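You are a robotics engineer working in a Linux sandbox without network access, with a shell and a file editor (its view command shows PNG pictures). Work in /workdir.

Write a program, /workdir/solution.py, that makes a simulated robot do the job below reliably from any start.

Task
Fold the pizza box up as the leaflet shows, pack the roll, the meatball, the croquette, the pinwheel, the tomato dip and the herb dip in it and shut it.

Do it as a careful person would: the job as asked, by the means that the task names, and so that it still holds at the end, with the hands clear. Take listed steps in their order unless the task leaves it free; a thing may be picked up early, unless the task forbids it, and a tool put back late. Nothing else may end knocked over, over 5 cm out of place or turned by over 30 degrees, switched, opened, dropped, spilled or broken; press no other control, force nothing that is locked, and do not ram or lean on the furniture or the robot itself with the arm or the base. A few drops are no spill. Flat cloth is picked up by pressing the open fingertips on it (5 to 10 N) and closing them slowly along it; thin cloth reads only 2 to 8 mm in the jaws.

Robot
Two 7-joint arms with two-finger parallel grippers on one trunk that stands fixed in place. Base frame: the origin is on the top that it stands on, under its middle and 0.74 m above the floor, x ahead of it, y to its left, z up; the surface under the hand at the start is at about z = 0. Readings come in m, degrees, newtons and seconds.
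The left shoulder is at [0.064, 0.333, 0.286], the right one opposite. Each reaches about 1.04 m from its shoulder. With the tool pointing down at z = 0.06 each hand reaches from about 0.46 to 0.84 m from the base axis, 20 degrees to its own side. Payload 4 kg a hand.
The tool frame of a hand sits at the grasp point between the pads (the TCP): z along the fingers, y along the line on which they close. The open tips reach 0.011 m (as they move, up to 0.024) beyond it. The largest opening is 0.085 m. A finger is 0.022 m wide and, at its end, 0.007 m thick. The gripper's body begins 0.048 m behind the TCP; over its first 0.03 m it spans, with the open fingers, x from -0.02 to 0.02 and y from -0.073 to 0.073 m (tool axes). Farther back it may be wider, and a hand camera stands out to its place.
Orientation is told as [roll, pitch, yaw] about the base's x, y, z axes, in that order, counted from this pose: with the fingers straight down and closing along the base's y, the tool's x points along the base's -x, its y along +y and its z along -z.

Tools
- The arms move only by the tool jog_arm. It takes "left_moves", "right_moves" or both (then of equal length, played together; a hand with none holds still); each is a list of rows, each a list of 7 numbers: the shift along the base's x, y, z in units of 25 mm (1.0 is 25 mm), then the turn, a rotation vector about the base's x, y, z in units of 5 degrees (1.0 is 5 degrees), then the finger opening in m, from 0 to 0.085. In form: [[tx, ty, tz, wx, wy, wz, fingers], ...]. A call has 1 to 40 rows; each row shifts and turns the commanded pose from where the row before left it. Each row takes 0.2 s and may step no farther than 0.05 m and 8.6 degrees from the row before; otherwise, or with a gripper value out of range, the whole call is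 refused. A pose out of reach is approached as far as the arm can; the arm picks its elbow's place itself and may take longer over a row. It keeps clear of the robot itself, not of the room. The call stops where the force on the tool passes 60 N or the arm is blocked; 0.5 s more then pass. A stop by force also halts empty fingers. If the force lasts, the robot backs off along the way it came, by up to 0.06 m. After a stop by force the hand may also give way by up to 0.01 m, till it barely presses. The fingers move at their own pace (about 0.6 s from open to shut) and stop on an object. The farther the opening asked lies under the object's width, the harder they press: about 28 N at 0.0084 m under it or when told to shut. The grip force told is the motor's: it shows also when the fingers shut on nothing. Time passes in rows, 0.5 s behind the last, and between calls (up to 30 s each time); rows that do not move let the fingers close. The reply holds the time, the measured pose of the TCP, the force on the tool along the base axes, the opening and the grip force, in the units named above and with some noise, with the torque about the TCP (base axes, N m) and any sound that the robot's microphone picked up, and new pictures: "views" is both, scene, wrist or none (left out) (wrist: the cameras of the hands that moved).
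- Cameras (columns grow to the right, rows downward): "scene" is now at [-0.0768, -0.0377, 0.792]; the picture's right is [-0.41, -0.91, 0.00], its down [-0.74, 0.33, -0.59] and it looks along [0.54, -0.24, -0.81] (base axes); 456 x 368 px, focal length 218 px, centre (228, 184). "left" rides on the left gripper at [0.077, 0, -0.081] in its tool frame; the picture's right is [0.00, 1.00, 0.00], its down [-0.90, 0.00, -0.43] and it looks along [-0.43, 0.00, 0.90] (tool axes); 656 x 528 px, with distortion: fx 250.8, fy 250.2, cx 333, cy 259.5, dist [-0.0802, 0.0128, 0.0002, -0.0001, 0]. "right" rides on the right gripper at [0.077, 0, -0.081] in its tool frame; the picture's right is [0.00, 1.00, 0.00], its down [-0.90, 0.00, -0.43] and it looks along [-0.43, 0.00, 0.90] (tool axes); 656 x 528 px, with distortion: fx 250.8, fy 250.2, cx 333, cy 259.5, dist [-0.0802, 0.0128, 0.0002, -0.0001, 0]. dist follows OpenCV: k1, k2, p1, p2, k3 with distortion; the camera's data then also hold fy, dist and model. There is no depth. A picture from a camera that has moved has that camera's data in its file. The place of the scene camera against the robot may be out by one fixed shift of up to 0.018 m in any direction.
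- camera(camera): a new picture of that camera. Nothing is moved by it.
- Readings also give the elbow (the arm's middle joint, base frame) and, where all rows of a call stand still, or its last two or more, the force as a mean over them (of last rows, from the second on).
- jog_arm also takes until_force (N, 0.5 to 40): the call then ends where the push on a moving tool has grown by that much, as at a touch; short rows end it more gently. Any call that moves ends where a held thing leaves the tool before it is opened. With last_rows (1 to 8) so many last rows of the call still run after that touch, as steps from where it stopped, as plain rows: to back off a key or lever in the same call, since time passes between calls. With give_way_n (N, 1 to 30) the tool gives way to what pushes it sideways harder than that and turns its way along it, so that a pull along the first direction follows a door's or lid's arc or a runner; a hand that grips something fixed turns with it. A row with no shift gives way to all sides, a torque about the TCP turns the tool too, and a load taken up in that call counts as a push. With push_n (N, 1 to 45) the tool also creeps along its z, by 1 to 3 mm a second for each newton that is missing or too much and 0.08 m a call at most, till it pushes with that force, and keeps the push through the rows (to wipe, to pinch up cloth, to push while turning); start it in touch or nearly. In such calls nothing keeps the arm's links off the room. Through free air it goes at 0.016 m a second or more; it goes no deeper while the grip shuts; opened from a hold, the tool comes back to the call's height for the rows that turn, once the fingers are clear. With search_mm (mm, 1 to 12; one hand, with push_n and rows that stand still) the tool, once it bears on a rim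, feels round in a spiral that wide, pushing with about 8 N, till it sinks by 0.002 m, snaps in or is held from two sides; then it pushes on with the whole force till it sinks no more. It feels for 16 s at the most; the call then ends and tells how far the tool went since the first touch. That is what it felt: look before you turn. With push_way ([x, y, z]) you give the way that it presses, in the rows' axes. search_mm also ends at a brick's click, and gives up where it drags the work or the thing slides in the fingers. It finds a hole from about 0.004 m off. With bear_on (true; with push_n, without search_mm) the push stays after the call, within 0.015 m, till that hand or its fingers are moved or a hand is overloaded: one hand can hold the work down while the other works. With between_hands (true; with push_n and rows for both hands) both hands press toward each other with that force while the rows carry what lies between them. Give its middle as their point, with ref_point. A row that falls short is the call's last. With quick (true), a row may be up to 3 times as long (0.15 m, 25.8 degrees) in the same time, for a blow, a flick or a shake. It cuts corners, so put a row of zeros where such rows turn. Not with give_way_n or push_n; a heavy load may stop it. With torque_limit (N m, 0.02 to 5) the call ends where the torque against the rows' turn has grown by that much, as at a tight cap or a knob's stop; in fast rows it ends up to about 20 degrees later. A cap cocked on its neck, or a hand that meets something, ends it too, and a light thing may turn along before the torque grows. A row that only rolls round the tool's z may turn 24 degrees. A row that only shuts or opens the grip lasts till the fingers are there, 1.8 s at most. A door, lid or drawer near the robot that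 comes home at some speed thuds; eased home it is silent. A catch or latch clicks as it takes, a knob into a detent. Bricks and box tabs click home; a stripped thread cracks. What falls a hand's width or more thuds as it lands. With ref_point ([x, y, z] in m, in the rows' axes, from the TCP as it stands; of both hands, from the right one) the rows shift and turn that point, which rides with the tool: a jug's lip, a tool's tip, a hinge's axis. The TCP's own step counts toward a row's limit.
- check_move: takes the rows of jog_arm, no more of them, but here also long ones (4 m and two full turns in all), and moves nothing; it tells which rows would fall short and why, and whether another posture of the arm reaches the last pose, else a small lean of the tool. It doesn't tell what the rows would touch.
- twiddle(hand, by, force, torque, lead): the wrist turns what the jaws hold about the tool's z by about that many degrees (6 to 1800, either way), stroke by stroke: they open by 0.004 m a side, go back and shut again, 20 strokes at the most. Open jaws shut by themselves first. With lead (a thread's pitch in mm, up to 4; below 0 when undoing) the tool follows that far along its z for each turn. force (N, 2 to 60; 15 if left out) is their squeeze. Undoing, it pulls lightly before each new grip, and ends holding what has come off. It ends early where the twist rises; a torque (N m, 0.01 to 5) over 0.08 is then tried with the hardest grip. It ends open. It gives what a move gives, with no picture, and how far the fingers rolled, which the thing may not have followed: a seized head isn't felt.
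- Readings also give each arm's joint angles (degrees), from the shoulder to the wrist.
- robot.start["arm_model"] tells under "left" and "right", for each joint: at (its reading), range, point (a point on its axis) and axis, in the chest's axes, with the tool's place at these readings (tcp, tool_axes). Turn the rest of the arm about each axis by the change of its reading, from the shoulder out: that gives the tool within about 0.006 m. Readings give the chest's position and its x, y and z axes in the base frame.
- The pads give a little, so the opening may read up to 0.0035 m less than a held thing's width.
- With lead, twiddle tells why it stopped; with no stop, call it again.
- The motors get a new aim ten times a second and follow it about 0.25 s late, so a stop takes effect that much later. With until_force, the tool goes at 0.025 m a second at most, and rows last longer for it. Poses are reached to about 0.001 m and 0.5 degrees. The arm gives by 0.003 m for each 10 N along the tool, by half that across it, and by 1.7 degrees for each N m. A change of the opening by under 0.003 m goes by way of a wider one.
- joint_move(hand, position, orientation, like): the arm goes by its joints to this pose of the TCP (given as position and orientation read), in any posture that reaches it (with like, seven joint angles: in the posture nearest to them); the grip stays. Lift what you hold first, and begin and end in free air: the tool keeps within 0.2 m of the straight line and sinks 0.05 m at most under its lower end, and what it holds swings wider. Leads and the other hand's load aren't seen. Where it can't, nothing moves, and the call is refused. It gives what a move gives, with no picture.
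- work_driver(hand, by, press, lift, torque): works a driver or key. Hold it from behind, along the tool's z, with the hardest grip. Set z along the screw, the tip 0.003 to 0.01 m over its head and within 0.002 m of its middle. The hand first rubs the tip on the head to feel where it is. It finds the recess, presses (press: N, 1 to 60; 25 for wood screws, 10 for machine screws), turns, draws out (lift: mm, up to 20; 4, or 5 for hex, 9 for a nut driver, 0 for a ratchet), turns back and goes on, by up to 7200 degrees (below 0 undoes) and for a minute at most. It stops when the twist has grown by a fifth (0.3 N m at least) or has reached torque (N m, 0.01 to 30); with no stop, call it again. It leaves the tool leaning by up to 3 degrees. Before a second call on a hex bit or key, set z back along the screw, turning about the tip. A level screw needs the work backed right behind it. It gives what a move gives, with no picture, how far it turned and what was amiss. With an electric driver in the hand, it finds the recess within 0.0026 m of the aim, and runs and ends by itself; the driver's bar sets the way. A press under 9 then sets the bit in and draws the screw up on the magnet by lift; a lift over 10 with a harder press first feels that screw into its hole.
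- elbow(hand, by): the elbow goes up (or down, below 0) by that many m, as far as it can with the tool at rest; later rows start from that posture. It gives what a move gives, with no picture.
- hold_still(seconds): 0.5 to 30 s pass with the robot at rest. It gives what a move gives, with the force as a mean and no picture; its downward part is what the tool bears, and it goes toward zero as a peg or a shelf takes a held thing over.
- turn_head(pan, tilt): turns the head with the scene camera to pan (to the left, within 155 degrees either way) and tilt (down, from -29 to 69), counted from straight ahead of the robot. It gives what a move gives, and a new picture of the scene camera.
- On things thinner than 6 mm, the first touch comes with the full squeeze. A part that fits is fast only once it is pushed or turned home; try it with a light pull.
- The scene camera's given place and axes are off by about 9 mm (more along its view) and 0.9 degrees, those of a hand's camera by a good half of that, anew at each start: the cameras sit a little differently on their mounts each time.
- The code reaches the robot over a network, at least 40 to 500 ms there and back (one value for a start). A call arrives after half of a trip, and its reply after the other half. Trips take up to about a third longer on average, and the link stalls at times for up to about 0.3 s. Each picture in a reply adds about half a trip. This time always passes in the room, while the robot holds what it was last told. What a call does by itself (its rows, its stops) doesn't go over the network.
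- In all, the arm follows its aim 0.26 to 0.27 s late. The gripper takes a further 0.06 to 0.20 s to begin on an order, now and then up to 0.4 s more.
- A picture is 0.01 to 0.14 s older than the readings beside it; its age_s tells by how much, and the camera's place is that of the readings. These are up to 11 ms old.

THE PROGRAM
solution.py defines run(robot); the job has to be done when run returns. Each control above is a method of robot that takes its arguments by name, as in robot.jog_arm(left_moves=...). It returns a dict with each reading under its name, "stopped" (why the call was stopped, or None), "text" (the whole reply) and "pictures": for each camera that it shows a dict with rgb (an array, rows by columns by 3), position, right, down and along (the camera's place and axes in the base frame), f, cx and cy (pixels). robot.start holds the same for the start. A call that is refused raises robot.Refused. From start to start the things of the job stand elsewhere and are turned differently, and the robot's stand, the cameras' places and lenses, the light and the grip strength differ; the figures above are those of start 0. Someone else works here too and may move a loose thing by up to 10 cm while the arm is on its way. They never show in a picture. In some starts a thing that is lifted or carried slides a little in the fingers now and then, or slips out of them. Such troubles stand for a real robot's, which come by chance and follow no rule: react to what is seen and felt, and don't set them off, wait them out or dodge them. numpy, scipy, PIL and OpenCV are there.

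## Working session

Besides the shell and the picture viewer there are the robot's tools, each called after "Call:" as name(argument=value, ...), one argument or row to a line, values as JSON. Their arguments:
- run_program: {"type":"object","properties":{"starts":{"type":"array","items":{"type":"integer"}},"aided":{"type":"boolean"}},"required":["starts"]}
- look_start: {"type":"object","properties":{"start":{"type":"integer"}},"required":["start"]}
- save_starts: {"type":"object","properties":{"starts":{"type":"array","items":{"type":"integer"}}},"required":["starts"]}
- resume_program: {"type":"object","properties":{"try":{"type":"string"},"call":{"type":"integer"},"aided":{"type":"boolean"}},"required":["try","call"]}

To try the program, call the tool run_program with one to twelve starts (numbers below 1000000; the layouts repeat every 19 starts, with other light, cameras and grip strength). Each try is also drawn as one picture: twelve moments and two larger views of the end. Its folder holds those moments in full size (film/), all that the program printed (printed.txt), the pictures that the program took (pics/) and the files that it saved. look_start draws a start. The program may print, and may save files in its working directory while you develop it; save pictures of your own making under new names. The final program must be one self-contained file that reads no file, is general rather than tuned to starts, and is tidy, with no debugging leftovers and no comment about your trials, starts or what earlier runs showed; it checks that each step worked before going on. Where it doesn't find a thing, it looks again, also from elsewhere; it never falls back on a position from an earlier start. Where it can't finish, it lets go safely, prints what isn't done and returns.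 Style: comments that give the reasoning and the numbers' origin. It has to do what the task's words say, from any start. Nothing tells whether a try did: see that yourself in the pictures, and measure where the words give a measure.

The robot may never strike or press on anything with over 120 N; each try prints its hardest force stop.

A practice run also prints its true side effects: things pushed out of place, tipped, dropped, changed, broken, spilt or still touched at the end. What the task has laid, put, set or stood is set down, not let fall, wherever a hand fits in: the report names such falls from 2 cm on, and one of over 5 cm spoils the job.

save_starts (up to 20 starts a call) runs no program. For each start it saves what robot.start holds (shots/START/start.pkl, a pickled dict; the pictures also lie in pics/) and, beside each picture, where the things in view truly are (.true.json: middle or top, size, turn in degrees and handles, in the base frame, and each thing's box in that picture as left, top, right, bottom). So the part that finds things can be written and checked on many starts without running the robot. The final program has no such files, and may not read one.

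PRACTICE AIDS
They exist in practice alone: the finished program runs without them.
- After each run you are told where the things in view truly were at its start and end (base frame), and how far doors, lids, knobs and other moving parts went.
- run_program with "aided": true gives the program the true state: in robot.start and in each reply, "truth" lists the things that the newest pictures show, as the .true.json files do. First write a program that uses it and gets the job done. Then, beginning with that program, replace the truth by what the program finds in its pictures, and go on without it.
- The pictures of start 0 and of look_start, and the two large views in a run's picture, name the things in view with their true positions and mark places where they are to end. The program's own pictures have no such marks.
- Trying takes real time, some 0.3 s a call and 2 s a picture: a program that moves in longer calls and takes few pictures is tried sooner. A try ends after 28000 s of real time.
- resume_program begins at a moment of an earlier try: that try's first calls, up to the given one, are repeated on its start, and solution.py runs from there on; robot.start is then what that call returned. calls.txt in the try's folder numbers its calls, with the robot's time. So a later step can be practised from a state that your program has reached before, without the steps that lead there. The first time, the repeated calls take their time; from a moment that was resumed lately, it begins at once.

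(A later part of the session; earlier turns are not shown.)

```bash
cd /workdir && cat src/e_job.py dev/harness.py dev/e6.py last.py
```

```text
# ---------------------------------------------------------------- the job

CARD = 3.0
HOVER = 75.0


def crease(box, name, along=0.0):
    """A frame on a crease: x points out over the flat panel, y runs along the crease."""
    origin, yaw = {"left side": ((-96.5, 0), 180), "right side": ((96.5, 0), 0),
                   "front wall": ((0, -78.2), -90), "back wall": ((0, 74.7), 90),
                   "left wing": ((-92, 198), 180), "right wing": ((92, 198), 0),
                   "flap": ((0, 257.6), 90)}[name]
    return box.child(origin, yaw).child((0, along), 0)


def pusher(frame, camera, out, z, lean=2.0):
    """Shut fingers whose leading lower edge lies `out` from the crease and `z` over the table."""
    return frame.pose(vec(out, 0, z) + turn(Y, lean) @ X * 11, down(camera, lean))


class Job:
    def __init__(self, robot):
        self.robot = robot
        self.arms = Arms(robot)
        self.box = None
        self.holder = None
        self.table = 0.0
        self.floor = HOVER

    def rise(self, hand, z=None):
        pose = self.arms.told[hand]
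        z = z or self.floor
        if pose.tip[2] < z - 1:
            self.arms.move(hand, at_height(pose, z))
        if self.holder == hand:
            self.holder = None

    def make_way(self, hand, poses):
        """Take this hand aside if the other one needs the room for these poses."""
        arms = self.arms
        swept = arm_balls(OTHER[hand], poses + [at_height(p, max(self.floor, p.tip[2])) for p in poses])
        if gaps(postures(hand, [arms.told[hand]])[1], swept)[0] > 35:
            return
        self.rise(hand)
        swept = np.vstack([swept, arm_balls(OTHER[hand], [arms.told[OTHER[hand]]])])
        places = [Frame(SHOULDER[hand][:2], yaw).pose((r, 0, z), down(camera), arms.told[hand].w)
                  for yaw in range(-90, 91, 10) for r in (270, 340, 410, 480) for z in (120, 200, 300)
                  for camera in (-120, -60, 0, 60, 120)]
        joints, balls, _ = postures(hand, places)
        merit = (np.minimum(np.minimum(gaps(balls, swept) - 45, arms.ease(hand, places)), 15)
                 - np.abs(joints - arms.joints(hand)).max(1) / 20)
        arms.travel(hand, places[np.argmax(merit)], self.floor)

    def approach(self, hand, pose):
        """Bring a hand to hover over a pose."""
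        self.rise(hand)
        if abs(self.arms.told[hand].w - pose.w) > 1:
            self.arms.move(hand, self.arms.told[hand]._replace(w=pose.w), rest=2)
        self.arms.travel(hand, at_height(pose, max(self.floor, pose.tip[2])), self.floor)

    def hold_poses(self, box, spots):
        poses = []
        for u, v in spots:
            for lean, toward, camera in itertools.product((12, 25, 36), range(0, 360, 30), (0, 180)):
                R = down(toward + camera, lean, toward)
                poses.append(box.pose((u, v, CARD + 11 * sind(lean)), R))
        return poses

    def plan(self, box, variants, spots, keep=True):
        """Choose the working hand, a variant (key -> poses) and where the other hand holds."""
        arms, holds = self.arms, self.hold_poses(box, spots)
        options = []
        for hand in HANDS:
            other = OTHER[hand]
            hold_ease = None
            for key, poses in variants.items():
                poses = poses + [at_height(p, max(self.floor, p.tip[2])) for p in (poses[0], poses[-1])]
                ease = arms.ease(hand, poses).min()
                if ease < 0:
                    continue
                swept = arm_balls(hand, poses)
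                if hold_ease is None:
                    hold_ease = np.minimum(arms.ease(other, holds),
                                           arms.ease(other, [at_height(p, self.floor) for p in holds]))
                    usable = np.flatnonzero(hold_ease > 0)
                    hold_joints, hold_balls, _ = postures(other, holds)
                turn_cost = np.abs(postures(hand, poses[:1])[0][0] - arms.joints(hand)).max() / 90
                if keep and self.holder == other:
                    local = box.local(arms.told[other].tip)
                    if min(norm(local[:2] - spot) for spot in spots) < 12:
                        margin = min(ease, gaps(postures(other, [arms.told[other]])[1], swept)[0])
                        options.append((min(margin, 25) + 10 * (margin > 8) - turn_cost, margin, hand, key, None))
                if len(usable):
                    margin = np.minimum(np.minimum(gaps(hold_balls[usable], swept), hold_ease[usable]), ease)
                    merit = (np.minimum(margin, 25) - 10 * np.array([1 + holds[i].R[2, 2] for i in usable])
                             - np.abs(hold_joints[usable] - arms.joints(other)).max(1) / 180)
                    best = np.argmax(merit)
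                    options.append((merit[best] - turn_cost, margin[best], hand, key, holds[usable[best]]))
        if not options:
            return -np.inf, None, None, None
        return max(options, key=lambda option: option[0])[1:]

    def prepare(self, variants, spots):
        """Set one hand down on the card; returns the other hand and the variant that it can do."""
        margin, hand, key, hold = self.plan(self.box, variants, spots)
        note("plan", margin, hand, key, hold and self.box.local(hold.tip), hold and -self.box.R.T @ hold.R[:, 2] * 10)
        if margin < 0:
            raise Failed("the arms cannot reach this fold together")
        if hold is not None:
            arms, other = self.arms, OTHER[hand]
            self.rise(hand)
            self.make_way(hand, [hold])
            self.approach(other, hold)
            arms.move(other, shifted(hold, 4 * Z))
            self.press(other, hold, 44)
            self.holder = other
        return hand, key

    def press(self, hand, pose, force):
        """Press down at the pose with that force; the arm gives by 1 mm for each 2.5 to 4.5 N."""
        depth = force / 4.5
        for _ in range(4):
            self.arms.trace(hand, [shifted(pose, -depth * Z)], pace=4, rest=3)
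            felt = self.arms.force(hand)[2]
            if felt > .85 * force:
                return
            depth += min((force - felt) / 2.8, 8)
        raise Failed("the hand met nothing to press on")

    def lift_edge(self, hand, frame, camera, length, angle, bite):
        """Prise a flat panel up by friction on its 3 mm edge."""
        arms = self.arms
        arms.move(hand, pusher(frame, camera, length + 6, -.7))
        arc = [pusher(frame, camera, (length - bite) * cosd(a) - .5 * bite * sind(a), (length - .4 * bite) * sind(a) - .7)
               for a in np.linspace(0, angle, 8)]
        arms.trace(hand, arc[:1] * 3 + arc, pace=5, rest=0)
        arms.trace(hand, [pusher(frame, camera, length + 6, (length - 3) * sind(angle))], pace=8, rest=0)

    def fold_flat(self, name, length, low, spots, places, bite=9):
        rising = [((length - 4) * cosd(a) + 1.5 * sind(a), max(2, length * sind(a) - 10.5)) for a in range(18, 91, 8)]
        over = [(-.5 * length, length - 12.5), (-.68 * length, .5 * length), (9.5 - length, low)]
        variants = {}
        for along, camera in itertools.product(places, (0, 180)):
            frame = crease(self.box, name, along)
            variants[along, camera] = [pusher(frame, camera, *p) for p in ((length + 7, 0), rising[-1], over[-1])]
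        hand, (along, camera) = self.prepare(variants, spots)
        self.approach(hand, variants[along, camera][0])
        self.relocate(hand)
        frame = crease(self.box, name, along)
        self.lift_edge(hand, frame, camera, length, 55, bite)
        self.relocate(hand)
        frame = crease(self.box, name, along)
        self.arms.trace(hand, [pusher(frame, camera, *p) for p in [(length + 6, 3)] + rising + over], pace=7, rest=1)
        depth = 0
        while self.arms.measured(hand).tip[2] > low + .7 and self.arms.force(hand)[2] < 30 and depth < 16:
            depth += np.clip(self.arms.measured(hand).tip[2] - low, 1.5, 4)
            self.arms.trace(hand, [pusher(frame, camera, 9.5 - length, low - depth)], rest=3)
        self.relocate(hand)
        self.arms.trace(hand, [pusher(frame, camera, *p) for p in over[1::-1] + rising[:-4:-1]], pace=9, rest=0)
        self.rise(hand, length + 30)
        self.relocate(hand)

    def straighten(self, name, spots):
        def route(along, camera):
            return [pusher(crease(self.box, name, along), camera, out, 22) for out in (22, -2, 15)]

        hand, key = self.prepare({key: route(*key) for key in itertools.product((-30, 30), (0, 180))}, spots)
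        self.approach(hand, route(*key)[0])
        self.arms.move(hand, *route(*key))
        self.rise(hand)
        self.relocate(hand)

    def roll_over(self):
        def route(camera):
            frame = crease(self.box, "front wall")
            return [frame.pose((out + 7, 0, z), down(camera)) for out, z in
                    ((75, 45), (40, 62), (0, 70), (-26, 70), (-38, 58), (-38, 42), (-36, 33), (-33, 25), (-27, 20), (-35, 40), (-30, 66), (-10, 95))]

        self.floor = 100
        hand, camera = self.prepare({c: route(c) for c in (90, 270)}, [(u, v) for u in (-45, 0, 45) for v in (10, 30)])
        poses = route(camera)
        self.approach(hand, poses[0])
        self.arms.move(hand, poses[0])
        self.legs(hand, [poses[:5], poses[5:6], poses[6:7], poses[7:8], poses[8:9], poses[9:]])

    def carry_box(self, goal):
        start, arms = self.box, self.arms
        frames = [Frame(start.origin + (goal.origin - start.origin) * t, start.yaw + wrap(goal.yaw - start.yaw) * t)
                  for t in np.linspace(0, 1, 8)]
        routes = {(hand, camera): [frame.pose((0, -74.8, 15), down(camera)) for frame in frames]
                  for hand in HANDS for camera in (0, 180)}
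        hand, camera = max(routes, key=lambda key: arms.ease(key[0], routes[key]).min())
        route = routes[hand, camera]
        self.rise(OTHER[hand])
        self.make_way(OTHER[hand], route)
        self.approach(hand, route[0]._replace(w=34))
        arms.move(hand, route[0]._replace(w=34))
        arms.grip(hand, 0)
        arms.trace(hand, route, pace=10)
        arms.grip(hand, 26)
        self.rise(hand)
        self.relocate(hand)

    def raise_front(self):
        def hook(frame, camera, out, z, lean, w=50):
            return frame.pose(vec(out, 0, z) - turn(Y, lean) @ X * w / 2, down(camera, lean), w)

        def route(frame, camera):
            return ([hook(frame, camera, 88, 5, 30), hook(frame, camera, 66, 5, 30)]
                    + [hook(frame, camera, 66 * cosd(a) + 1.5 * sind(a), 1.5 + 62 * sind(a), min(30, (90 - a) * .5))
                       for a in range(10, 91, 10)])

        frame = crease(self.box, "front wall")
        variants = {(c, d): [pusher(frame, c, 92, 0), pusher(frame, c, 60, 30)] + route(frame, d)[::2]
                    for c in (0, 180) for d in (90, 270)}
        hand, (c, d) = self.prepare(variants, [(u, v) for u in (-45, 0, 45) for v in (10, 30)])
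        self.approach(hand, variants[c, d][0])
        self.relocate(hand)
        frame = crease(self.box, "front wall")
        self.lift_edge(hand, frame.child((42, 0), 0), c, 42.8, 55, 8)
        self.relocate(hand)
        self.approach(hand, route(frame, d)[0])
        self.relocate(hand)
        mark(self, "prised")
        poses = route(crease(self.box, "front wall"), d)
        self.arms.move(hand, poses[0])
        self.arms.trace(hand, poses, pace=8)
        true_look(self, hand)
        self.arms.trace(hand, poses[:3:-1], pace=9)
        self.rise(hand, 100)
        self.relocate(hand)

    def legs(self, hand, legs):
        for leg in legs:
            self.arms.trace(hand, leg, pace=6)
            true_look(self, hand)
            mark(self, "leg")

    def fold_ear(self, side, end, target):
        """side: -1 left, 1 right; end: -1 front, 1 back."""
        def stroke(camera, angles):
            hinge = vec(96.5 * side, 71.5 if end > 0 else -75, 7)
            poses = []
            for a in angles:
                along, outward = vec(-side * sind(a), end * cosd(a), 0), vec(side * cosd(a), end * sind(a), 0)
                half = 11 * abs(sind(a)) + 11.5 * abs(cosd(a))
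                poses.append(self.box.pose(hinge + 33 * along + (half + 1.5) * outward, down(camera)))
            return poses

        variants = {camera: stroke(camera, np.linspace(-55, target, 6)) for camera in (0, 90, 180, 270)}
        spots = [(u, v) for u in (-45, 0, 45) for v in (-25, 25) if u * side <= 0 or v * end < 0]
        hand, camera = self.prepare(variants, spots)
        self.approach(hand, variants[camera][0])
        self.relocate(hand)
        poses = stroke(camera, np.linspace(-55, target, 24))
        self.arms.move(hand, poses[0])
        self.arms.trace(hand, poses, pace=7)
        self.relocate(hand)
        self.arms.trace(hand, stroke(camera, np.linspace(target, 70, 10)), pace=9, rest=0)
        self.rise(hand)
        self.relocate(hand)

    def slide(self, hand, spot, camera, goal, w=70, depth=8, pace=8):
        start = self.box
        local = Pose(vec(*spot, CARD), down(camera), w)
        self.make_way(OTHER[hand], [start.pose(*local), goal.pose(*local)])
        self.approach(hand, start.pose(*local))
        self.arms.move(hand, shifted(start.pose(*local), 4 * Z))
        local = shifted(local, -depth * Z)
        frames = [Frame(start.origin + (goal.origin - start.origin) * t, start.yaw + wrap(goal.yaw - start.yaw) * t)
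                  for t in np.linspace(0, 1, 10)]
        self.arms.trace(hand, [frame.pose(*local) for frame in frames], pace=pace)
        self.rise(hand)
        self.relocate(hand)
        note("slid", start.local(self.box.origin), self.box.yaw - start.yaw, "of", start.local(goal.origin), goal.yaw - start.yaw)


# ---- development harness
import pickle, sys, time
np.set_printoptions(precision=1,suppress=True,linewidth=200)
_log=open('log.txt','w')
def note(*a): print(*[round(float(x),1) if isinstance(x,(float,np.floating)) else x for x in a],file=_log,flush=True)
class Spy:
    def __init__(s,robot): s.r=robot; s.start=robot.start; s.Refused=robot.Refused; s.n=0; s.job=None; s.pics=[]
    def __getattr__(s,name):
        def call(**kw):
            s.n+=1
            try: r=getattr(s.r,name)(**kw)
            except s.Refused as e:
                note(f'#{s.n} REFUSED',name,e); raise
            if name in('jog_arm','joint_move'):
                j=s.job; j.arms.reply=r; f=sys._getframe(1)
                while f.f_locals.get('self') is j.arms: f=f.f_back
                B=j.box or Frame((0,0),0); t=f'#{s.n} {r["clock"]:.0f}s {f.f_code.co_name} '
                quiet=True
                for h in HANDS:
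                    if h+'_moves' in kw or kw.get('hand')==h:
                        m=j.arms.measured(h); F=B.R.T@j.arms.force(h)
                        t+=f'{h[0]}{B.local(m.tip)} '+(f'e{B.R.T@(m.tip-j.arms.told[h].tip)} w{m.w:.1f} F{F} ' if name=='jog_arm' else f'JM{np.round(j.arms.joints(h)).astype(int)}')
                        quiet&=norm(F)<2 or (f.f_code.co_name=='press' and norm(F)<37)
                ex=[l[:120] for l in r['text'].split('\n') if not l.startswith(('left_','right_','clock','chest','head','stops so')) and 'joints allow' not in l]
                note(('.' if quiet and not ex else '')+t,*ex)
            for c,p in (r.get('pictures') or {}).items():
                cv2.imwrite(f'v{s.n:03d}_{c}.png',p['rgb'][:,:,::-1])
                pickle.dump(dict(cam={k:v for k,v in p.items() if k!='rgb'},truth=r.get('truth'),reply={k:v for k,v in s.job.arms.reply.items() if k not in('pictures','truth')}),open(f'v{s.n:03d}_{c}.pkl','wb'))
            return r
        return call
_last={}
def true_look(job,*cams):
    seen={}
    for c in cams+('scene','left','right'):
        if c in cams and not seen or 'pizza box inside' not in seen or 'pizza box' not in seen or c in cams[1:] and len(seen)<99 and not seen.update({c:{}}) and list(seen).count(c)==1 and not seen.get('done'+c) and not seen.update({'done'+c:{1:1}}): seen.update({t['name']:t for t in job.robot.camera(camera=c).get('truth') or []})
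    t=' '.join(f"{''.join(x[0] for x in n.split()[2:]).upper()}={v['now']:.0f}" for n,v in sorted(seen.items()) if 'now' in v and n.startswith('pizza') and abs(v['now']-_last.get(n,0))>1.5 and not _last.update({n:v['now']}))
    b=seen['pizza box']
    P=[(vec(0,0),seen['pizza box inside']['top']),(vec(0,-1.75),b['centre'])]+[(vec(*v),seen['pizza box '+n]['pivot']) for n,v in (('left side',(-96.5,-1.75)),('right side',(96.5,-1.75)),('front wall',(0,-78.2)),('back wall',(0,74.7))) if 'pizza box '+n in seen]
    a=np.array([p[0] for p in P]);c=np.array([p[1][:2] for p in P])*1000
    ys=b['yaw']+np.linspace(-.5,.5,21); e=[np.var(c-a@turn(Z,y)[:2,:2].T,0).sum()+.1*(y-b['yaw'])**2 for y in ys]; y=ys[np.argmin(e)]
    F=Frame((c-a@turn(Z,y)[:2,:2].T).mean(0),y)
    note(f'#{job.robot.n} LOOK',t,F.origin[:2],F.yaw,f"tilt{b['tilt']}" if b['tilt'] else '')
    return F,seen
def _relocate(self,hand): self.box=true_look(self,hand)[0]
if not hasattr(Job,'relocate'): Job.relocate=_relocate
_hist={}
def _plain(x):
    if isinstance(x,Pose): return ('__P',tuple(x))
    if isinstance(x,dict): return {k:_plain(v) for k,v in x.items()}
    if isinstance(x,list): return [_plain(v) for v in x]
    if type(x).__name__ in globals() and hasattr(x,'__dict__'): return ('__O',type(x).__name__,{k:_plain(v) for k,v in x.__dict__.items() if k not in('robot','reply','arms')})
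    return x
def _unplain(x,job):
    if isinstance(x,tuple) and len(x) and isinstance(x[0],str):
        if x[0]=='__P': return Pose(*x[1])
        if x[0]=='__O':
            o=object.__new__(globals()[x[1]]); o.__dict__.update(_unplain(x[2],job)); o.robot=job.robot; o.arms=job.arms; return o
    if isinstance(x,dict): return {k:_unplain(v,job) for k,v in x.items()}
    if isinstance(x,list): return [_unplain(v,job) for v in x]
    return x
def mark(job,name):
    note(f'==== {name} at call {job.robot.n}')
    _hist[job.robot.n]=pickle.dumps((job.robot.n,_plain(job)[2],_plain(job.arms)[2])); pickle.dump(_hist,open('hist.pkl','wb'))
def begin(robot):
    spy=Spy(robot); job=spy.job=Job(spy)
    if RESUME:
        import zlib
        spy.n,a,b=pickle.loads(zlib.decompress(RESUME)); job.__dict__.update(_unplain(a,job)); job.arms.__dict__.update(_unplain(b,job))
    return job
def run(robot):
    j=begin(robot); a=j.arms; L,R=HANDS
    fr=crease(j.box,'back wall')
    a.move(R,shifted(a.told[R],fr.R@vec(110,0,0))); j.floor=150; j.rise(R)
    def route(c): return [pusher(fr,c,*p) for p in ((190,25,45),(80,22,45),(45,26,35),(20,30,25),(0,32,18),(40,30,25),(100,80,30),(110,140,25),(0,160,10),(-55,150,5),(-88,122,5))]
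    h,c=j.prepare({c:route(c) for c in (0,180)},[(u,-38) for u in (-40,0,40)])
    P=route(c); j.approach(h,P[0]); a.move(h,P[0]); mark(j,'ready')
    j.legs(h,[P[:3],P[3:5],P[5:8],P[8:10]])
    o=OTHER[h]; a.move(o,shifted(a.told[o],-a.told[o].R[:,2]*60)); a.move(o,shifted(a.told[o],j.box.R@vec(0,-90,20))); j.holder=None
    def T(t,r=122): return pusher(fr,c,-r*cosd(t)+1.5*sind(t),41.6+r*sind(t)+1.5*cosd(t),0)
    for leg in ([T(50),T(42)],[T(36),T(30)],[T(20),T(14)],[T(7)],[T(0)],[T(-2)],[T(5)],[T(15),T(30),T(45)]):
        a.trace(h,leg,pace=6); true_look(j,o); mark(j,'leg')
import glob,sys,os,cv2,numpy as np
d=sorted(glob.glob('/workdir/runs/*'),key=lambda p:int(os.path.basename(p).split('_')[0]))[-1]
print(d)
for f in glob.glob(d+'/**/log.txt',recursive=True): print(''.join(l for l in open(f) if (l[0]!='.' and not l.startswith(('==== leg','plan')) and ' press ' not in l and 'LOOK  ' not in l) or 'x' in sys.argv))
if os.path.exists(d+'/printed.txt'): print(open(d+'/printed.txt').read()[-300:])
fs=sorted(glob.glob(d+'/**/v[0-9]*.png',recursive=True))
if fs:
    ims=[]
    for f in ([f for f in fs if any(f'v{int(n):03d}' in f for n in sys.argv[1:] if n.isdigit())] or fs[-6:]):
        im=cv2.imread(f)
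        if 'scene' not in f: im=im[:430]
        im=cv2.resize(im,(492,322),interpolation=cv2.INTER_AREA); im=(255*(im/255.)**.7).astype(np.uint8)
        cv2.putText(im,os.path.basename(f)[1:-4],(5,315),0,.6,(0,255,255),2); ims.append(im)
    while len(ims)%3: ims.append(ims[0]*0)
    cv2.imwrite('/workdir/pics/last.png',np.vstack([np.hstack(ims[i:i+3]) for i in range(0,len(ims),3)]))
```

```bash
cd /workdir && ls runs pics shots/17 shots/17/pics; cat geo.py; cat dev/e5.py dev/e4.py; nproc; free -g; cat shots/17/pics/*scene*.true.json | head -c 6000
```

```text
pics:
blank.png
g.png
last.png
leaf.png
leaf2.png
maps.png
ortho.png
scenes.png

runs:
002_start1
003_start11
004_start11
005_start11
006_start11
007_start11
008_start11
009_start11
010_start11
011_start11
012_start11
013_start17
014_start17
015_start17
016_start17
017_start17
018_start17
019_start17
020_start17
021_start17
022_start17
023_start17
024_start17
025_start17
026_start17
027_start17
028_start17
029_start17
030_start17
031_start17
032_start17
033_start17
034_start17

shots/17:
pics
start.pkl

shots/17/pics:
000_left.json
000_left.png
000_left.true.json
000_right.json
000_right.png
000_right.true.json
000_scene.json
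000_scene.png
000_scene.true.json
import json,numpy as np,cv2
def loadpic(path):
    c=json.load(open(path[:-4]+'.json')); c={k:(np.array(v) if isinstance(v,list) else v) for k,v in c.items()}
    c['rgb']=cv2.imread(path)[:,:,::-1].copy(); return c
def project(c,P):
    d=np.asarray(P,float)-c['position']
    z=d@c['along'];x=d@c['right']/z;y=d@c['down']/z
    if c.get('dist') is not None:
        k1,k2,p1,p2,k3=c['dist'];r2=x*x+y*y;k=1+k1*r2+k2*r2*r2+k3*r2**3
        x,y=x*k+2*p1*x*y+p2*(r2+2*x*x),y*k+p1*(r2+2*y*y)+2*p2*x*y
    return np.stack([c['cx']+c['f']*x,c['cy']+c.get('fy',c['f'])*y],-1)
def ortho(c,o,yaw,xr,yr,res,z=0.003):
    xs=np.arange(xr[0],xr[1],res);ys=np.arange(yr[1],yr[0],-res)
    X,Y=np.meshgrid(xs,ys);a=np.radians(yaw)
    P=np.stack([o[0]+X*np.cos(a)-Y*np.sin(a),o[1]+X*np.sin(a)+Y*np.cos(a),X*0+z],-1)
    uv=project(c,P).astype(np.float32)
    uv[((P-c['position'])@c['along'])<0.01]=-100
    return cv2.remap(c['rgb'],uv[...,0],uv[...,1],cv2.INTER_CUBIC)
def run(robot):
    j=begin(robot); a=j.arms; L,R=HANDS
    a.room[0,1]=-900
    j.box,T=true_look(j,'scene')
    j.park(R)
    for n,to in (('tomato dip',(390,120)),('herb dip',(390,210))):
        p=np.array(T[n]['centre'])*1000
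        g=Pose(vec(p[0],p[1],10),down(0),70)
        j.approach(L,g); a.move(L,g); note('w',a.grip(L,0)); z=a.told[L].tip[2]; j.rise(L)
        q=Pose(vec(*to,z+.5),down(0),0)
        j.approach(L,q); a.move(L,q); a.grip(L,70); j.rise(L)
    mark(j,'dips')
    j.slide(L,(0,0),180,Frame((290,-115),190))
    mark(j,'slid')
    spots=[(u,v) for u in (-45,0,45) for v in (-25,25)]
    j.fold_flat('left side',39.5,160,[s for s in spots if s[0]>=0],(-25,25)); mark(j,'ls')
    j.fold_flat('right side',39.5,160,[s for s in spots if s[0]<=0],(-25,25)); mark(j,'rs')
    for s,e in ((1,-1),(-1,-1),(-1,1),(1,1)):
        j.fold_ear(s,e,160); mark(j,'ear')
def run(robot):
    g=Rig(robot); L,R='left','right'
    def shot(n):
        r=robot.camera(camera=L); g.n+=1; pickle.dump((r['pictures'][L],g.meas(R)),open(n+'.pkl','wb'))
    g.post(L,(330,120,200),rz(20)@ry(40)@down(0)); shot('post')
    g.post(L,(150,230,330),rz(45)@ry(45)@down(0)) if 0 else None
    g.post(L,(550,40,250),down(-90))
    Q=rx(80)@down(90)
    g.post(R,(550,0,130),Q)
    g.go(R,(None,None,0),rest=3)
    shot('shut'); g.go(R,(None,None,40),rest=3); shot('w40'); g.go(R,(None,None,85),rest=3); shot('open')
    g.go(R,((550,0,110),rx(80)@down(0),0),rest=3); shot('side')
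    g.go(R,((550,-150,110),)); g.post(R,(350,-150,150),down(0));g.post(L,(350,100,150),down(0))
    for d in ((0,1,0),(-1,0.3,0),(-1,-.2,0)):
        r=robot.check_move(right_moves=[[*(float(x) for x in A(*d)*.4),0,0,0,0]]*40); log(r['text'][:500]); g.n+=1
    g.go(R,((400,-500,250),))
    g.go(L,((330,-300,30),))
    for d in ((-1,-.1,0),(-1,.8,0)):
        r=robot.check_move(left_moves=[[*(float(x) for x in A(*d)*.4),0,0,0,0]]*40); log(r['text'][:500]); g.n+=1
    g.go(L,((250,-130,150),rz(-40)@ry(30)@down(0))); shot('post2')
2
               total        used        free      shared  buff/cache   available
Mem:               3           0           3           0           0           3
Swap:              0           0           0
{"time_s": 0.0, "things": [{"name": "pizza box", "centre": [0.24, -0.305, 0.002], "size": [0.193, 0.153, 0.003], "yaw": 121.0, "tilt": 0, "foot_top_z": [0.0, 0.003], "box": [227, 163, 285, 217]}, {"name": "roll", "centre": [0.348, -0.679, 0.019], "size": [0.042, 0.042, 0.03], "yaw": -20.0, "tilt": 0, "foot_top_z": [0.004, 0.035], "box": [315, 133, 325, 142]}, {"name": "pizza box inside", "top": [0.238, -0.306, 0.003], "size": [0.166, 0.116], "yaw": 121.0}, {"name": "meatball", "centre": [0.367, -0.609, 0.019], "size": [0.035, 0.035, 0.03], "yaw": -20.0, "tilt": 0, "foot_top_z": [0.004, 0.034], "box": [300, 135, 309, 143]}, {"name": "croquette", "centre": [0.271, -0.658, 0.017], "size": [0.046, 0.027, 0.025], "yaw": -20.0, "tilt": 0, "foot_top_z": [0.004, 0.029], "box": [322, 147, 331, 157]}, {"name": "pinwheel", "centre": [0.29, -0.588, 0.014], "size": [0.043, 0.043, 0.02], "yaw": -20.0, "tilt": 0, "foot_top_z": [0.004, 0.025], "box": [305, 149, 316, 159]}, {"name": "tomato dip", "centre": [0.362, -0.007, 0.015], "size": [0.049, 0.049, 0.03],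 "yaw": 10.0, "tilt": 0, "foot_top_z": [0.0, 0.03], "box": [167, 181, 180, 195]}, {"name": "herb dip", "centre": [0.12, -0.059, 0.015], "size": [0.049, 0.049, 0.03], "yaw": 151.0, "tilt": 0, "foot_top_z": [0.0, 0.03], "box": [202, 232, 217, 247]}, {"name": "baking tray", "centre": [0.319, -0.633, 0.006], "size": [0.14, 0.16, 0.011], "yaw": 75.0, "tilt": 0, "foot_top_z": [0.0, 0.011], "box": [294, 131, 336, 164]}, {"name": "pizza box leaflet", "centre": [-0.071, -0.66, 0.133], "size": [0.42, 0.193, 0.265], "yaw": 105.0, "tilt": 0, "foot_top_z": [0.0, 0.265], "box": [324, 167, 456, 284]}, {"name": "pizza box left lid wing", "centre": [0.131, -0.495, 0.002], "handles": [[0.128, -0.507, 0.002]], "moves": "turns", "axis": [-0.86, -0.51, 0.0], "pivot": [0.125, -0.48, 0.002], "now": 0.0, "shut_open": [90.0, 0.0]}, {"name": "pin wheel", "centre": [0.3, 0.11, 0.006], "size": [0.056, 0.056, 0.012], "yaw": -79.0, "tilt": 0, "foot_top_z": [0.0, 0.012], "box": [142, 208, 157, 222]}, {"name": "pizza box left back ear", "centre": [0.217, -0.454, 0.002], "handles": [[0.198, -0.456, 0.002]], "moves": "turns", "axis": [-0.51, 0.86, 0.0], "pivot": [0.237, -0.443, 0.002], "now": 0.0, "shut_open": [90.0, 0.0], "box": [285, 174, 296, 184]}, {"name": "pizza box inner wall", "centre": [0.363, -0.232, 0.002], "handles": [[0.373, -0.226, 0.002]], "moves": "turns", "axis": [0.51, -0.86, 0.0], "pivot": [0.346, -0.242, 0.002], "now": 0.0, "shut_open": [90.0, 0.0], "box": [211, 154, 243, 189]}, {"name": "pin wheel", "centre": [0.3, 0.2, 0.006], "size": [0.056, 0.056, 0.012], "yaw": -90.0, "tilt": 0, "foot_top_z": [0.0, 0.012], "box": [117, 217, 133, 232]}, {"name": "pizza box wall top", "centre": [0.343, -0.243, 0.002], "moves": "turns", "axis": [0.51, -0.86, 0.0], "pivot": [0.34, -0.245, 0.002], "now":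 -0.0, "shut_open": [90.0, 0.0], "box": [217, 158, 245, 190]}]}
```

View /workdir/start0/pics/000_scene.png

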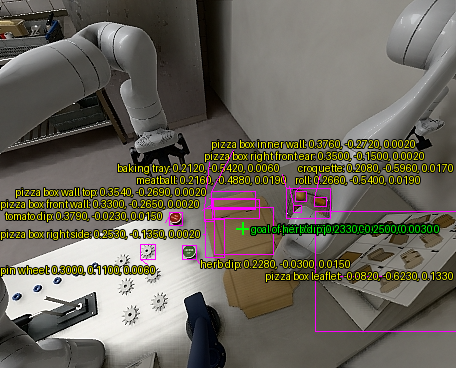

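View /workdir/pics/maps.png

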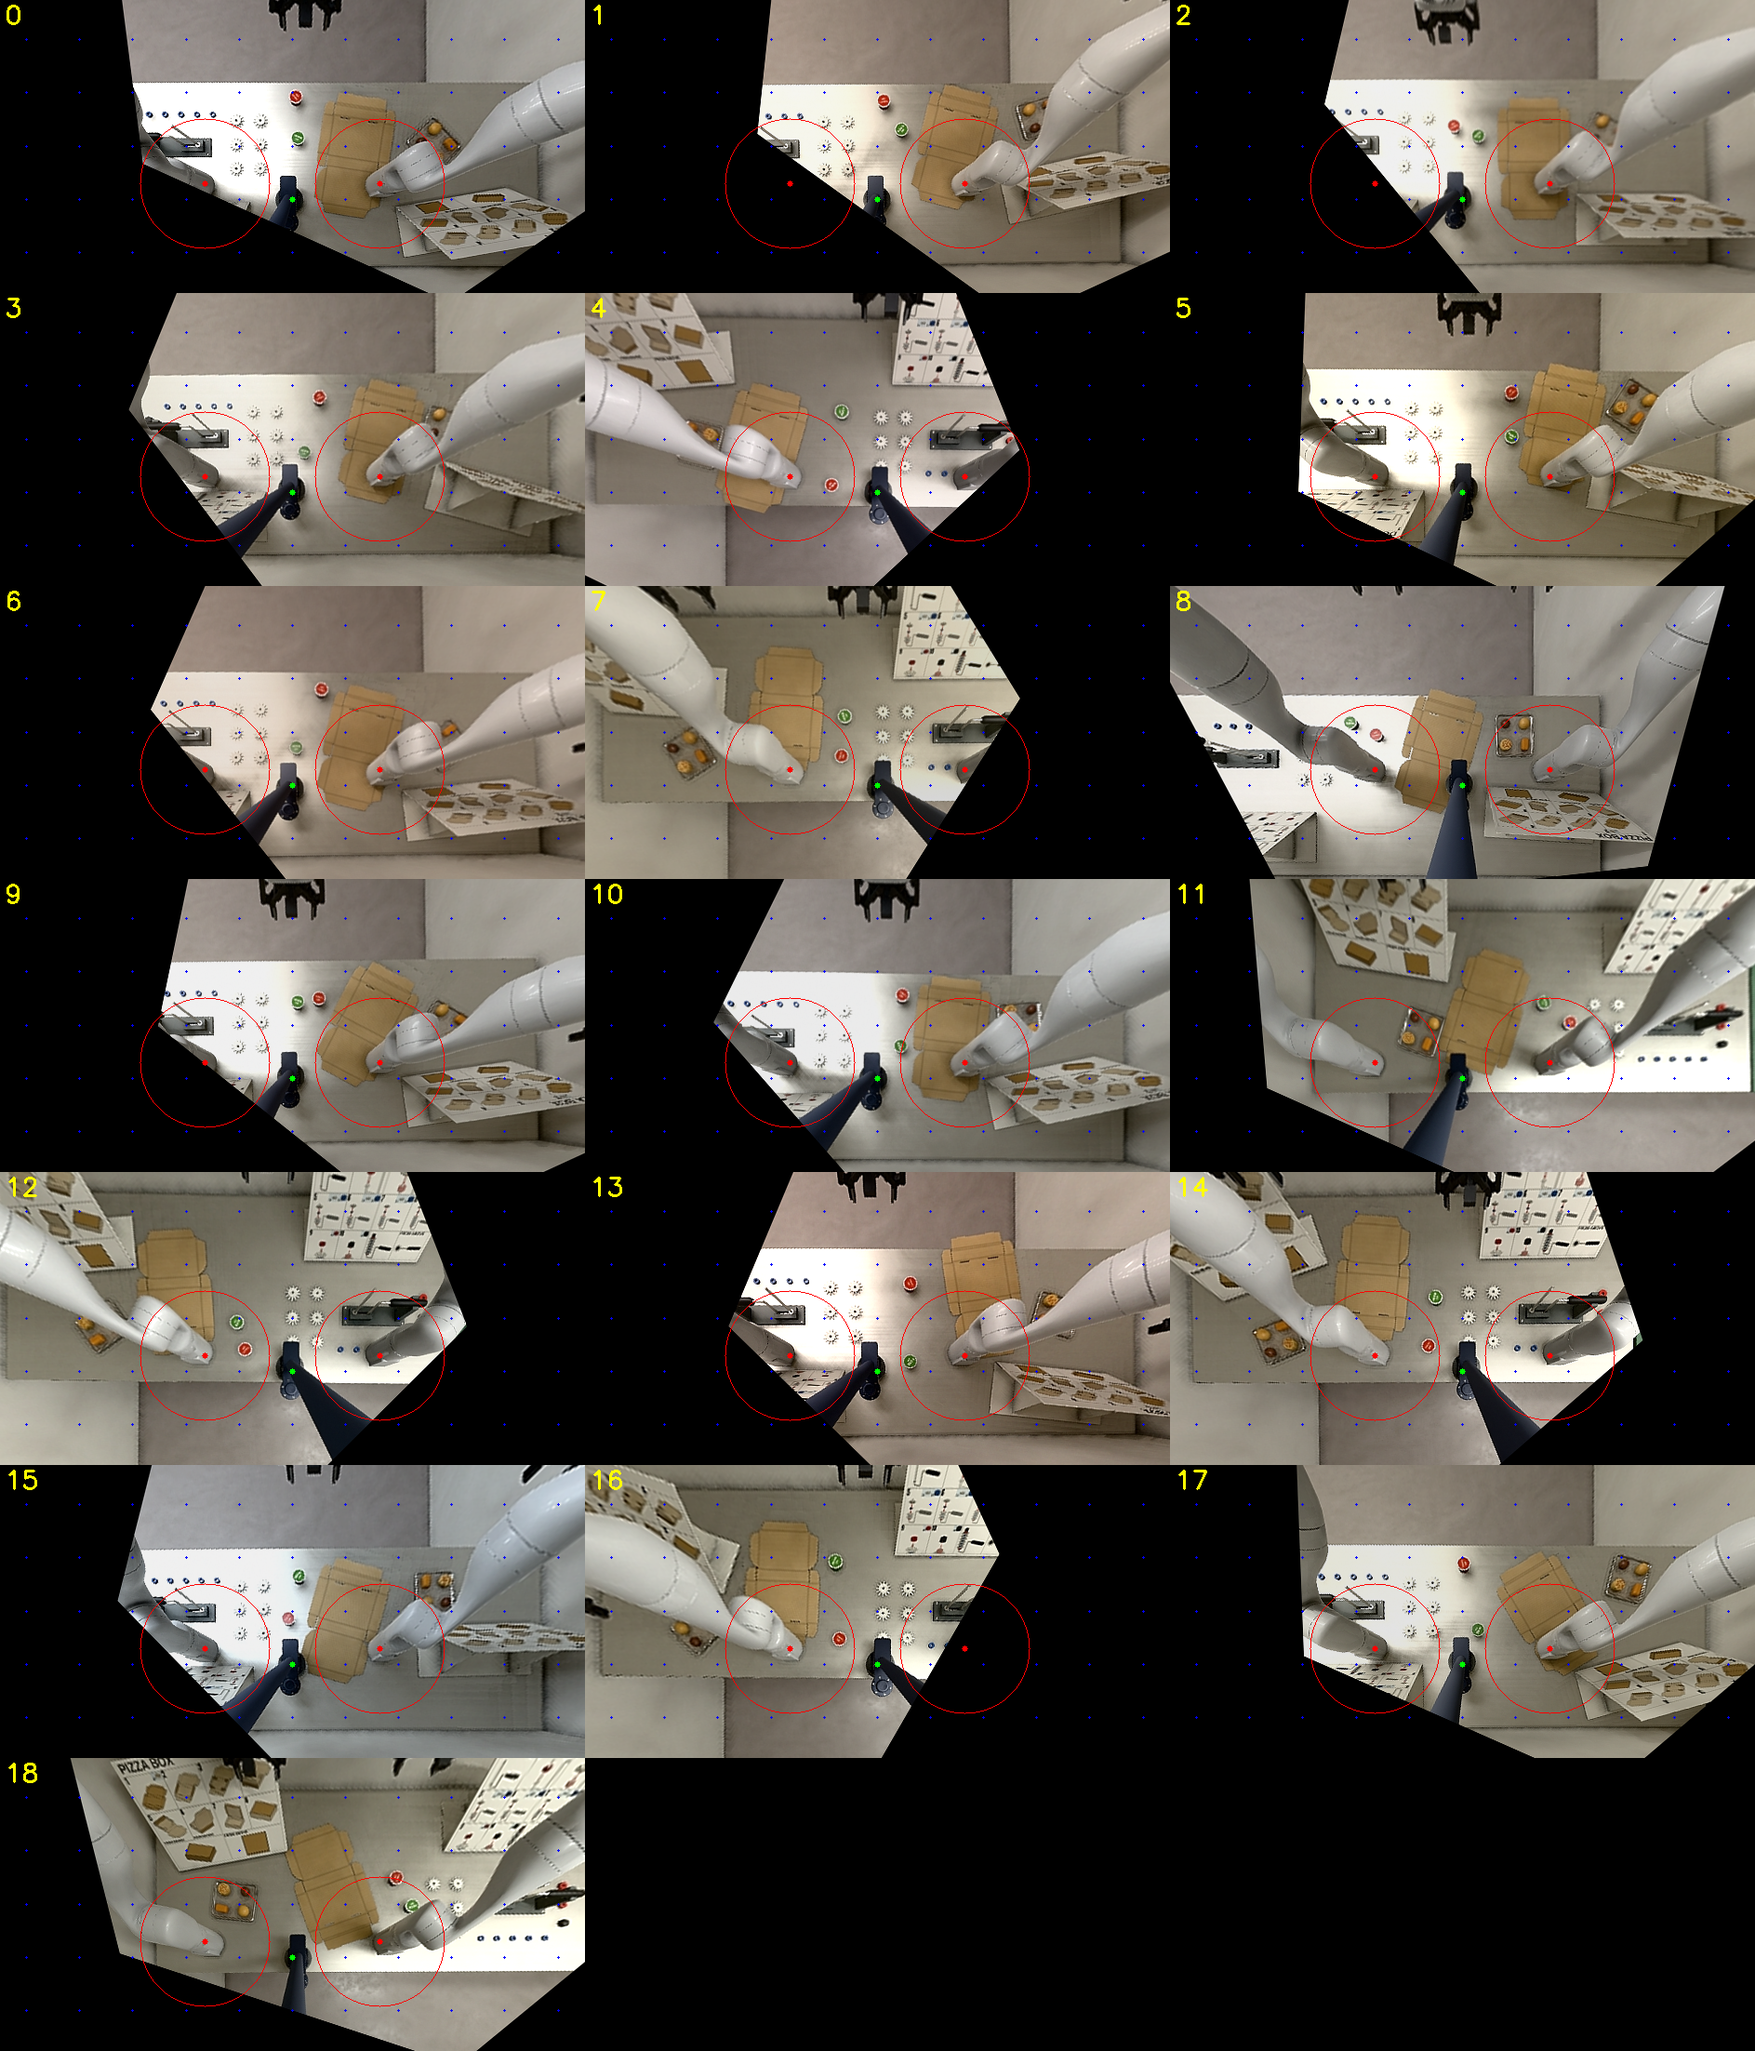

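View /workdir/pics/leaf2.png

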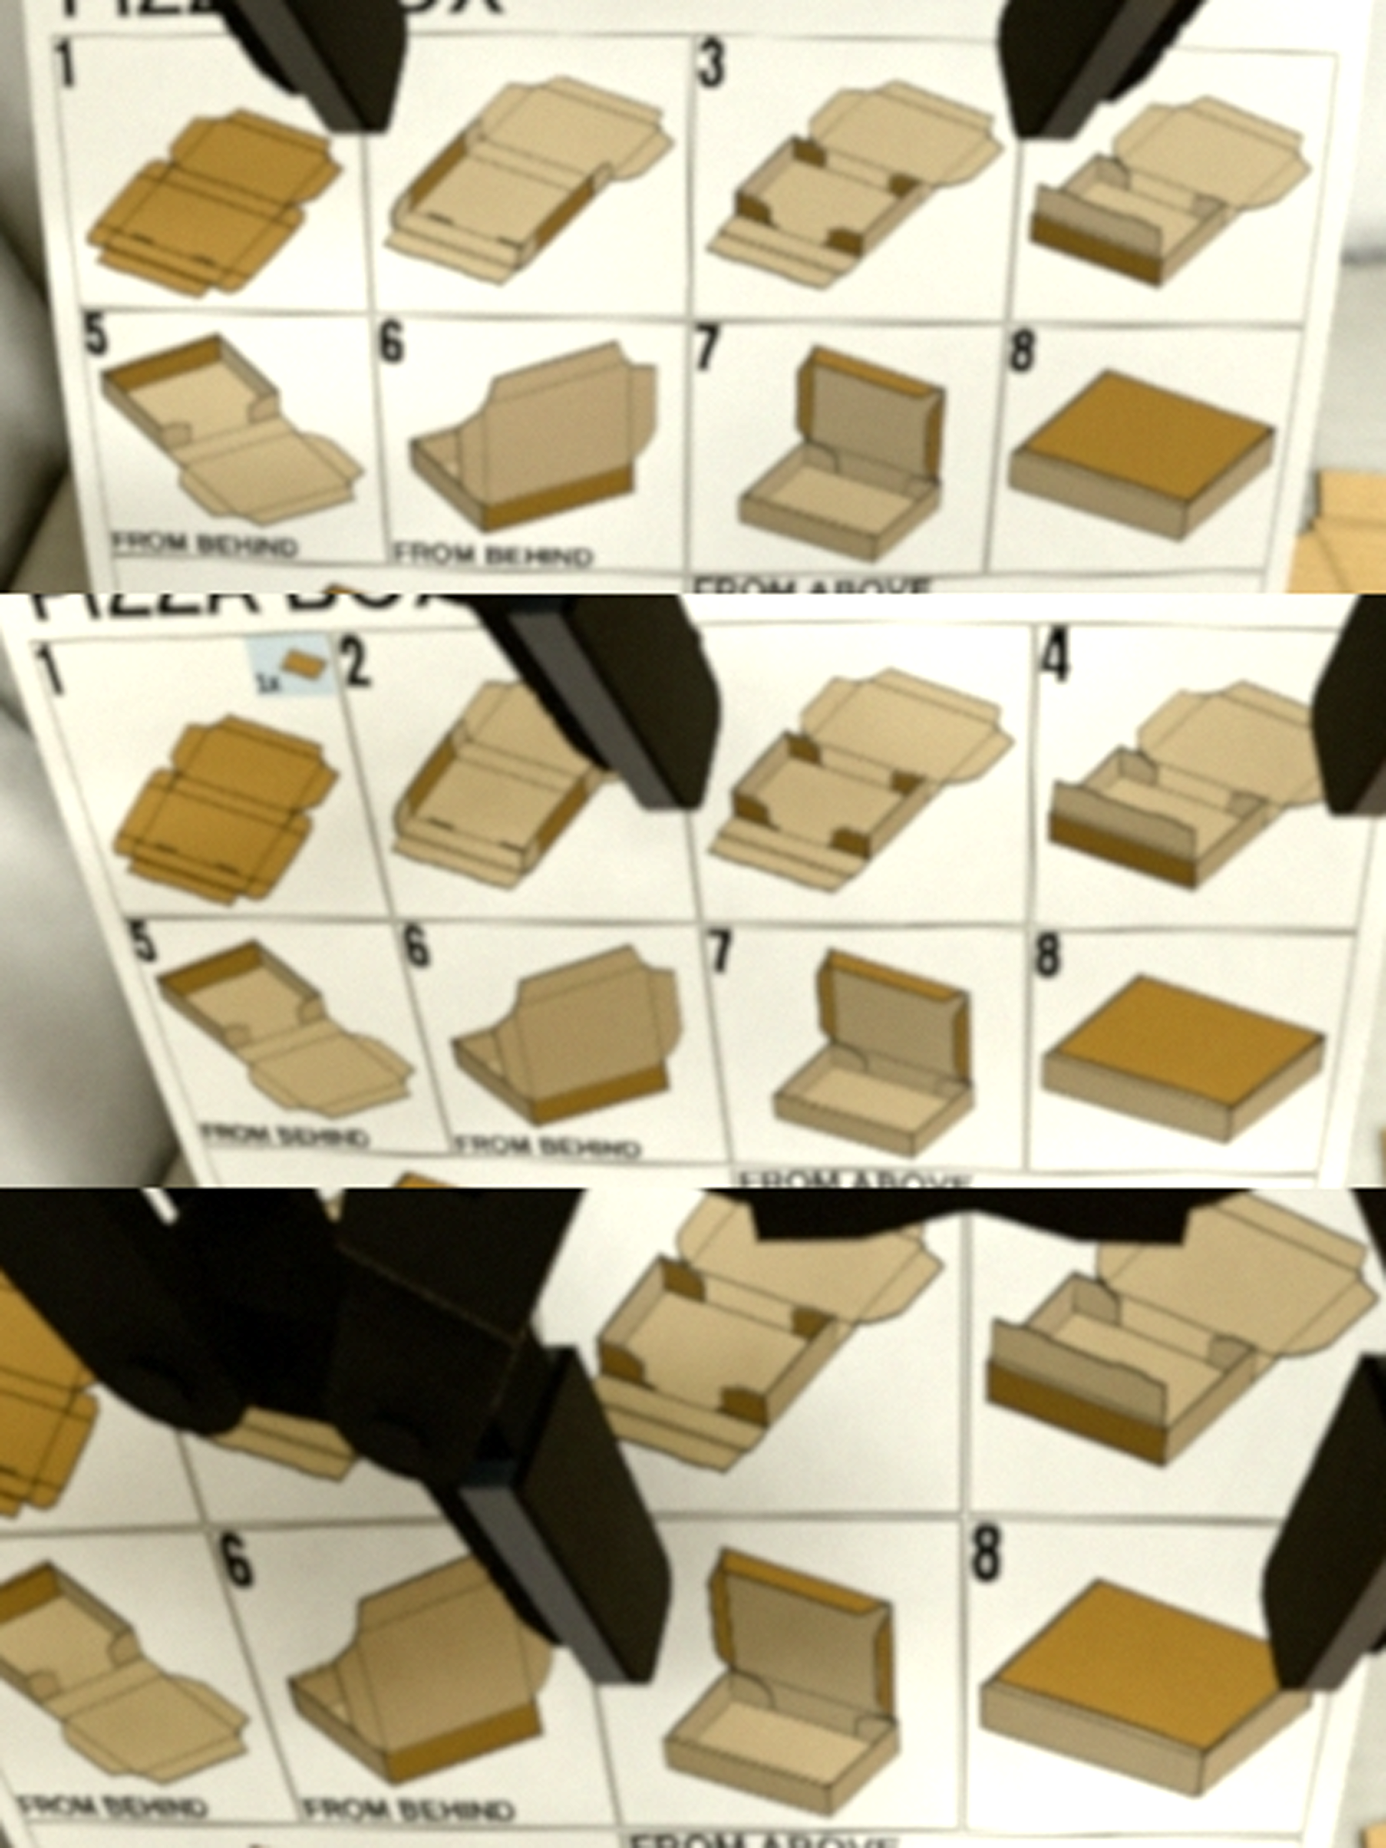

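```bash
cd /workdir && for r in 031 033 034; do echo == $r; grep -v '^\.' $(find runs/${r}* -name log.txt) | grep -v ' press ' | cut -c1-150 | tail -32; done
```

```text
== 031
#314 LOOK FW=89 IW=94 LBE=87 LFE=90 LS=90 RBE=86 RS=90 WT=85 [283.2 -50.6] -163.2 
==== moved at call 314
plan 2.2 left (-15, 180) [-45.  210.    9.5] [2.9 5.1 8.1]
#323 LOOK LLW=90 RFE=90 [283.2 -50.5] -163.1 
#324 634s lift_edge l[140.8 182.3   0.1] e[-0.2 -0.7  1.1] w0.3 F[-0.3  0.5  2. ] 
#327 LOOK RLW=6 [285.2 -49.1] -163.3 
#328 644s fold_flat l[ 81.6 183.7   7.8] e[1.1 0.7 1.6] w0.3 F[ 1.5 -2.6  5.3] 
#329 645s fold_flat l[ 81.  183.7   6.3] e[0.5 0.7 1.6] w0.3 F[ 0.6 -1.6  3.9] 
#330 LOOK RLW=169 [286.1 -48.6] -163.8 
#333 LOOK RLW=92 [286.1 -48.6] -163.8 
==== rw at call 333
plan 13.0 right (25, 0) [ 30.  150.    5.3] [ 2.1 -0.   9.8]
#344 LOOK  [285.9 -49.9] -163.8 
#345 673s lift_edge r[-24.7 307.1  -0. ] e[0.3 0.5 1.1] w0.0 F[-0.5  0.2  2.1] 
#346 677s lift_edge r[-26.4 284.8  27. ] e[-1.4  6.7  4.8] w0.0 F[ 0.8 13.4 13.1] 
#348 LOOK LF=26 [284.4 -49.5] -163.1 
#349 683s fold_flat r[-25.3 245.8  10.1] e[-0.3 -0.3  2.5] w0.0 F[-1.3  0.7  4.4] 
#350 685s fold_flat r[-25.1 245.7   6.8] e[-0.1 -0.4  1.2] w0.0 F[ 1.1 -0.6  4.5] 
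#351 LOOK LF=168 [284.4 -49.7] -163.1 
#354 LOOK LF=91 [284.3 -49.9] -162.8 
==== flap at call 354
== 033
[50.2 50.2 50.2 50.2 50.1 50.1 50.1 50.1 50.1 50.1 50.1 50.1]
#379 LOOK FW=89 IW=94 LFE=90 LLW=90 LS=90 L=29 LF=92 RBE=86 RLW=92 RS=89 WT=85 [284.9 -52. ] -162.9 
==== leg at call 379
#381 LOOK L=49 [284.9 -52. ] -162.9 
==== leg at call 381
#383 LOOK L=68 [285.1 -52. ] -162.9 
==== leg at call 383
#384 756s legs r[ -1.2  74.3 135.2] e[-1.2 32.   8.2] w70.0 F[ 1.   1.4 -0.1]  right hand out of reach, approached as far as the arm can: row 3 (row 3
== 034
plan 21.9 right 0 [-40.  -38.    7.6] [-3.7 -2.1  9.1]
==== ready at call 397
#398 789s legs r[ -0.2 140.3  19.3] e[-0.2 11.6 -0.4] w0.0 F[ 4.7 19.6  4.6] 
#399 LOOK FW=90 IW=94 LLW=90 LS=90 L=61 LF=135 RBE=86 RLW=92 WT=85 [285.2 -52.6] -163.0 
==== leg at call 399
#400 792s legs r[  3.3 103.4  29.1] e[ 3.3 18.2  0.5] w0.0 F[ 7.6 37.2  8.4] 
#401 LOOK BW=13 LBE=86 L=69 LF=156 [281.5 -24.8] -167.2 
==== leg at call 401
#403 LOOK BW=4 L=31 LF=92 RFE=90 [283.  -30.8] -166.0 
==== leg at call 403
#405 LOOK RS=89 [283.  -31.7] -166.1 
==== leg at call 405
#409 LOOK  [283.  -30.8] -166.1 
==== leg at call 409
#411 LOOK  [283.  -30.8] -166.1 
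==== leg at call 411
#413 LOOK  [283.  -30.8] -166.1 
==== leg at call 413
#415 LOOK  [283.  -30.8] -166.1 
==== leg at call 415
#417 LOOK  [283.  -30.8] -166.1 
==== leg at call 417
#419 LOOK  [283.  -30.7] -166.1 
==== leg at call 419
#421 LOOK  [283.  -30.8] -166.1 
==== leg at call 421
#423 LOOK  [283.  -30.9] -166.0 
==== leg at call 423
```

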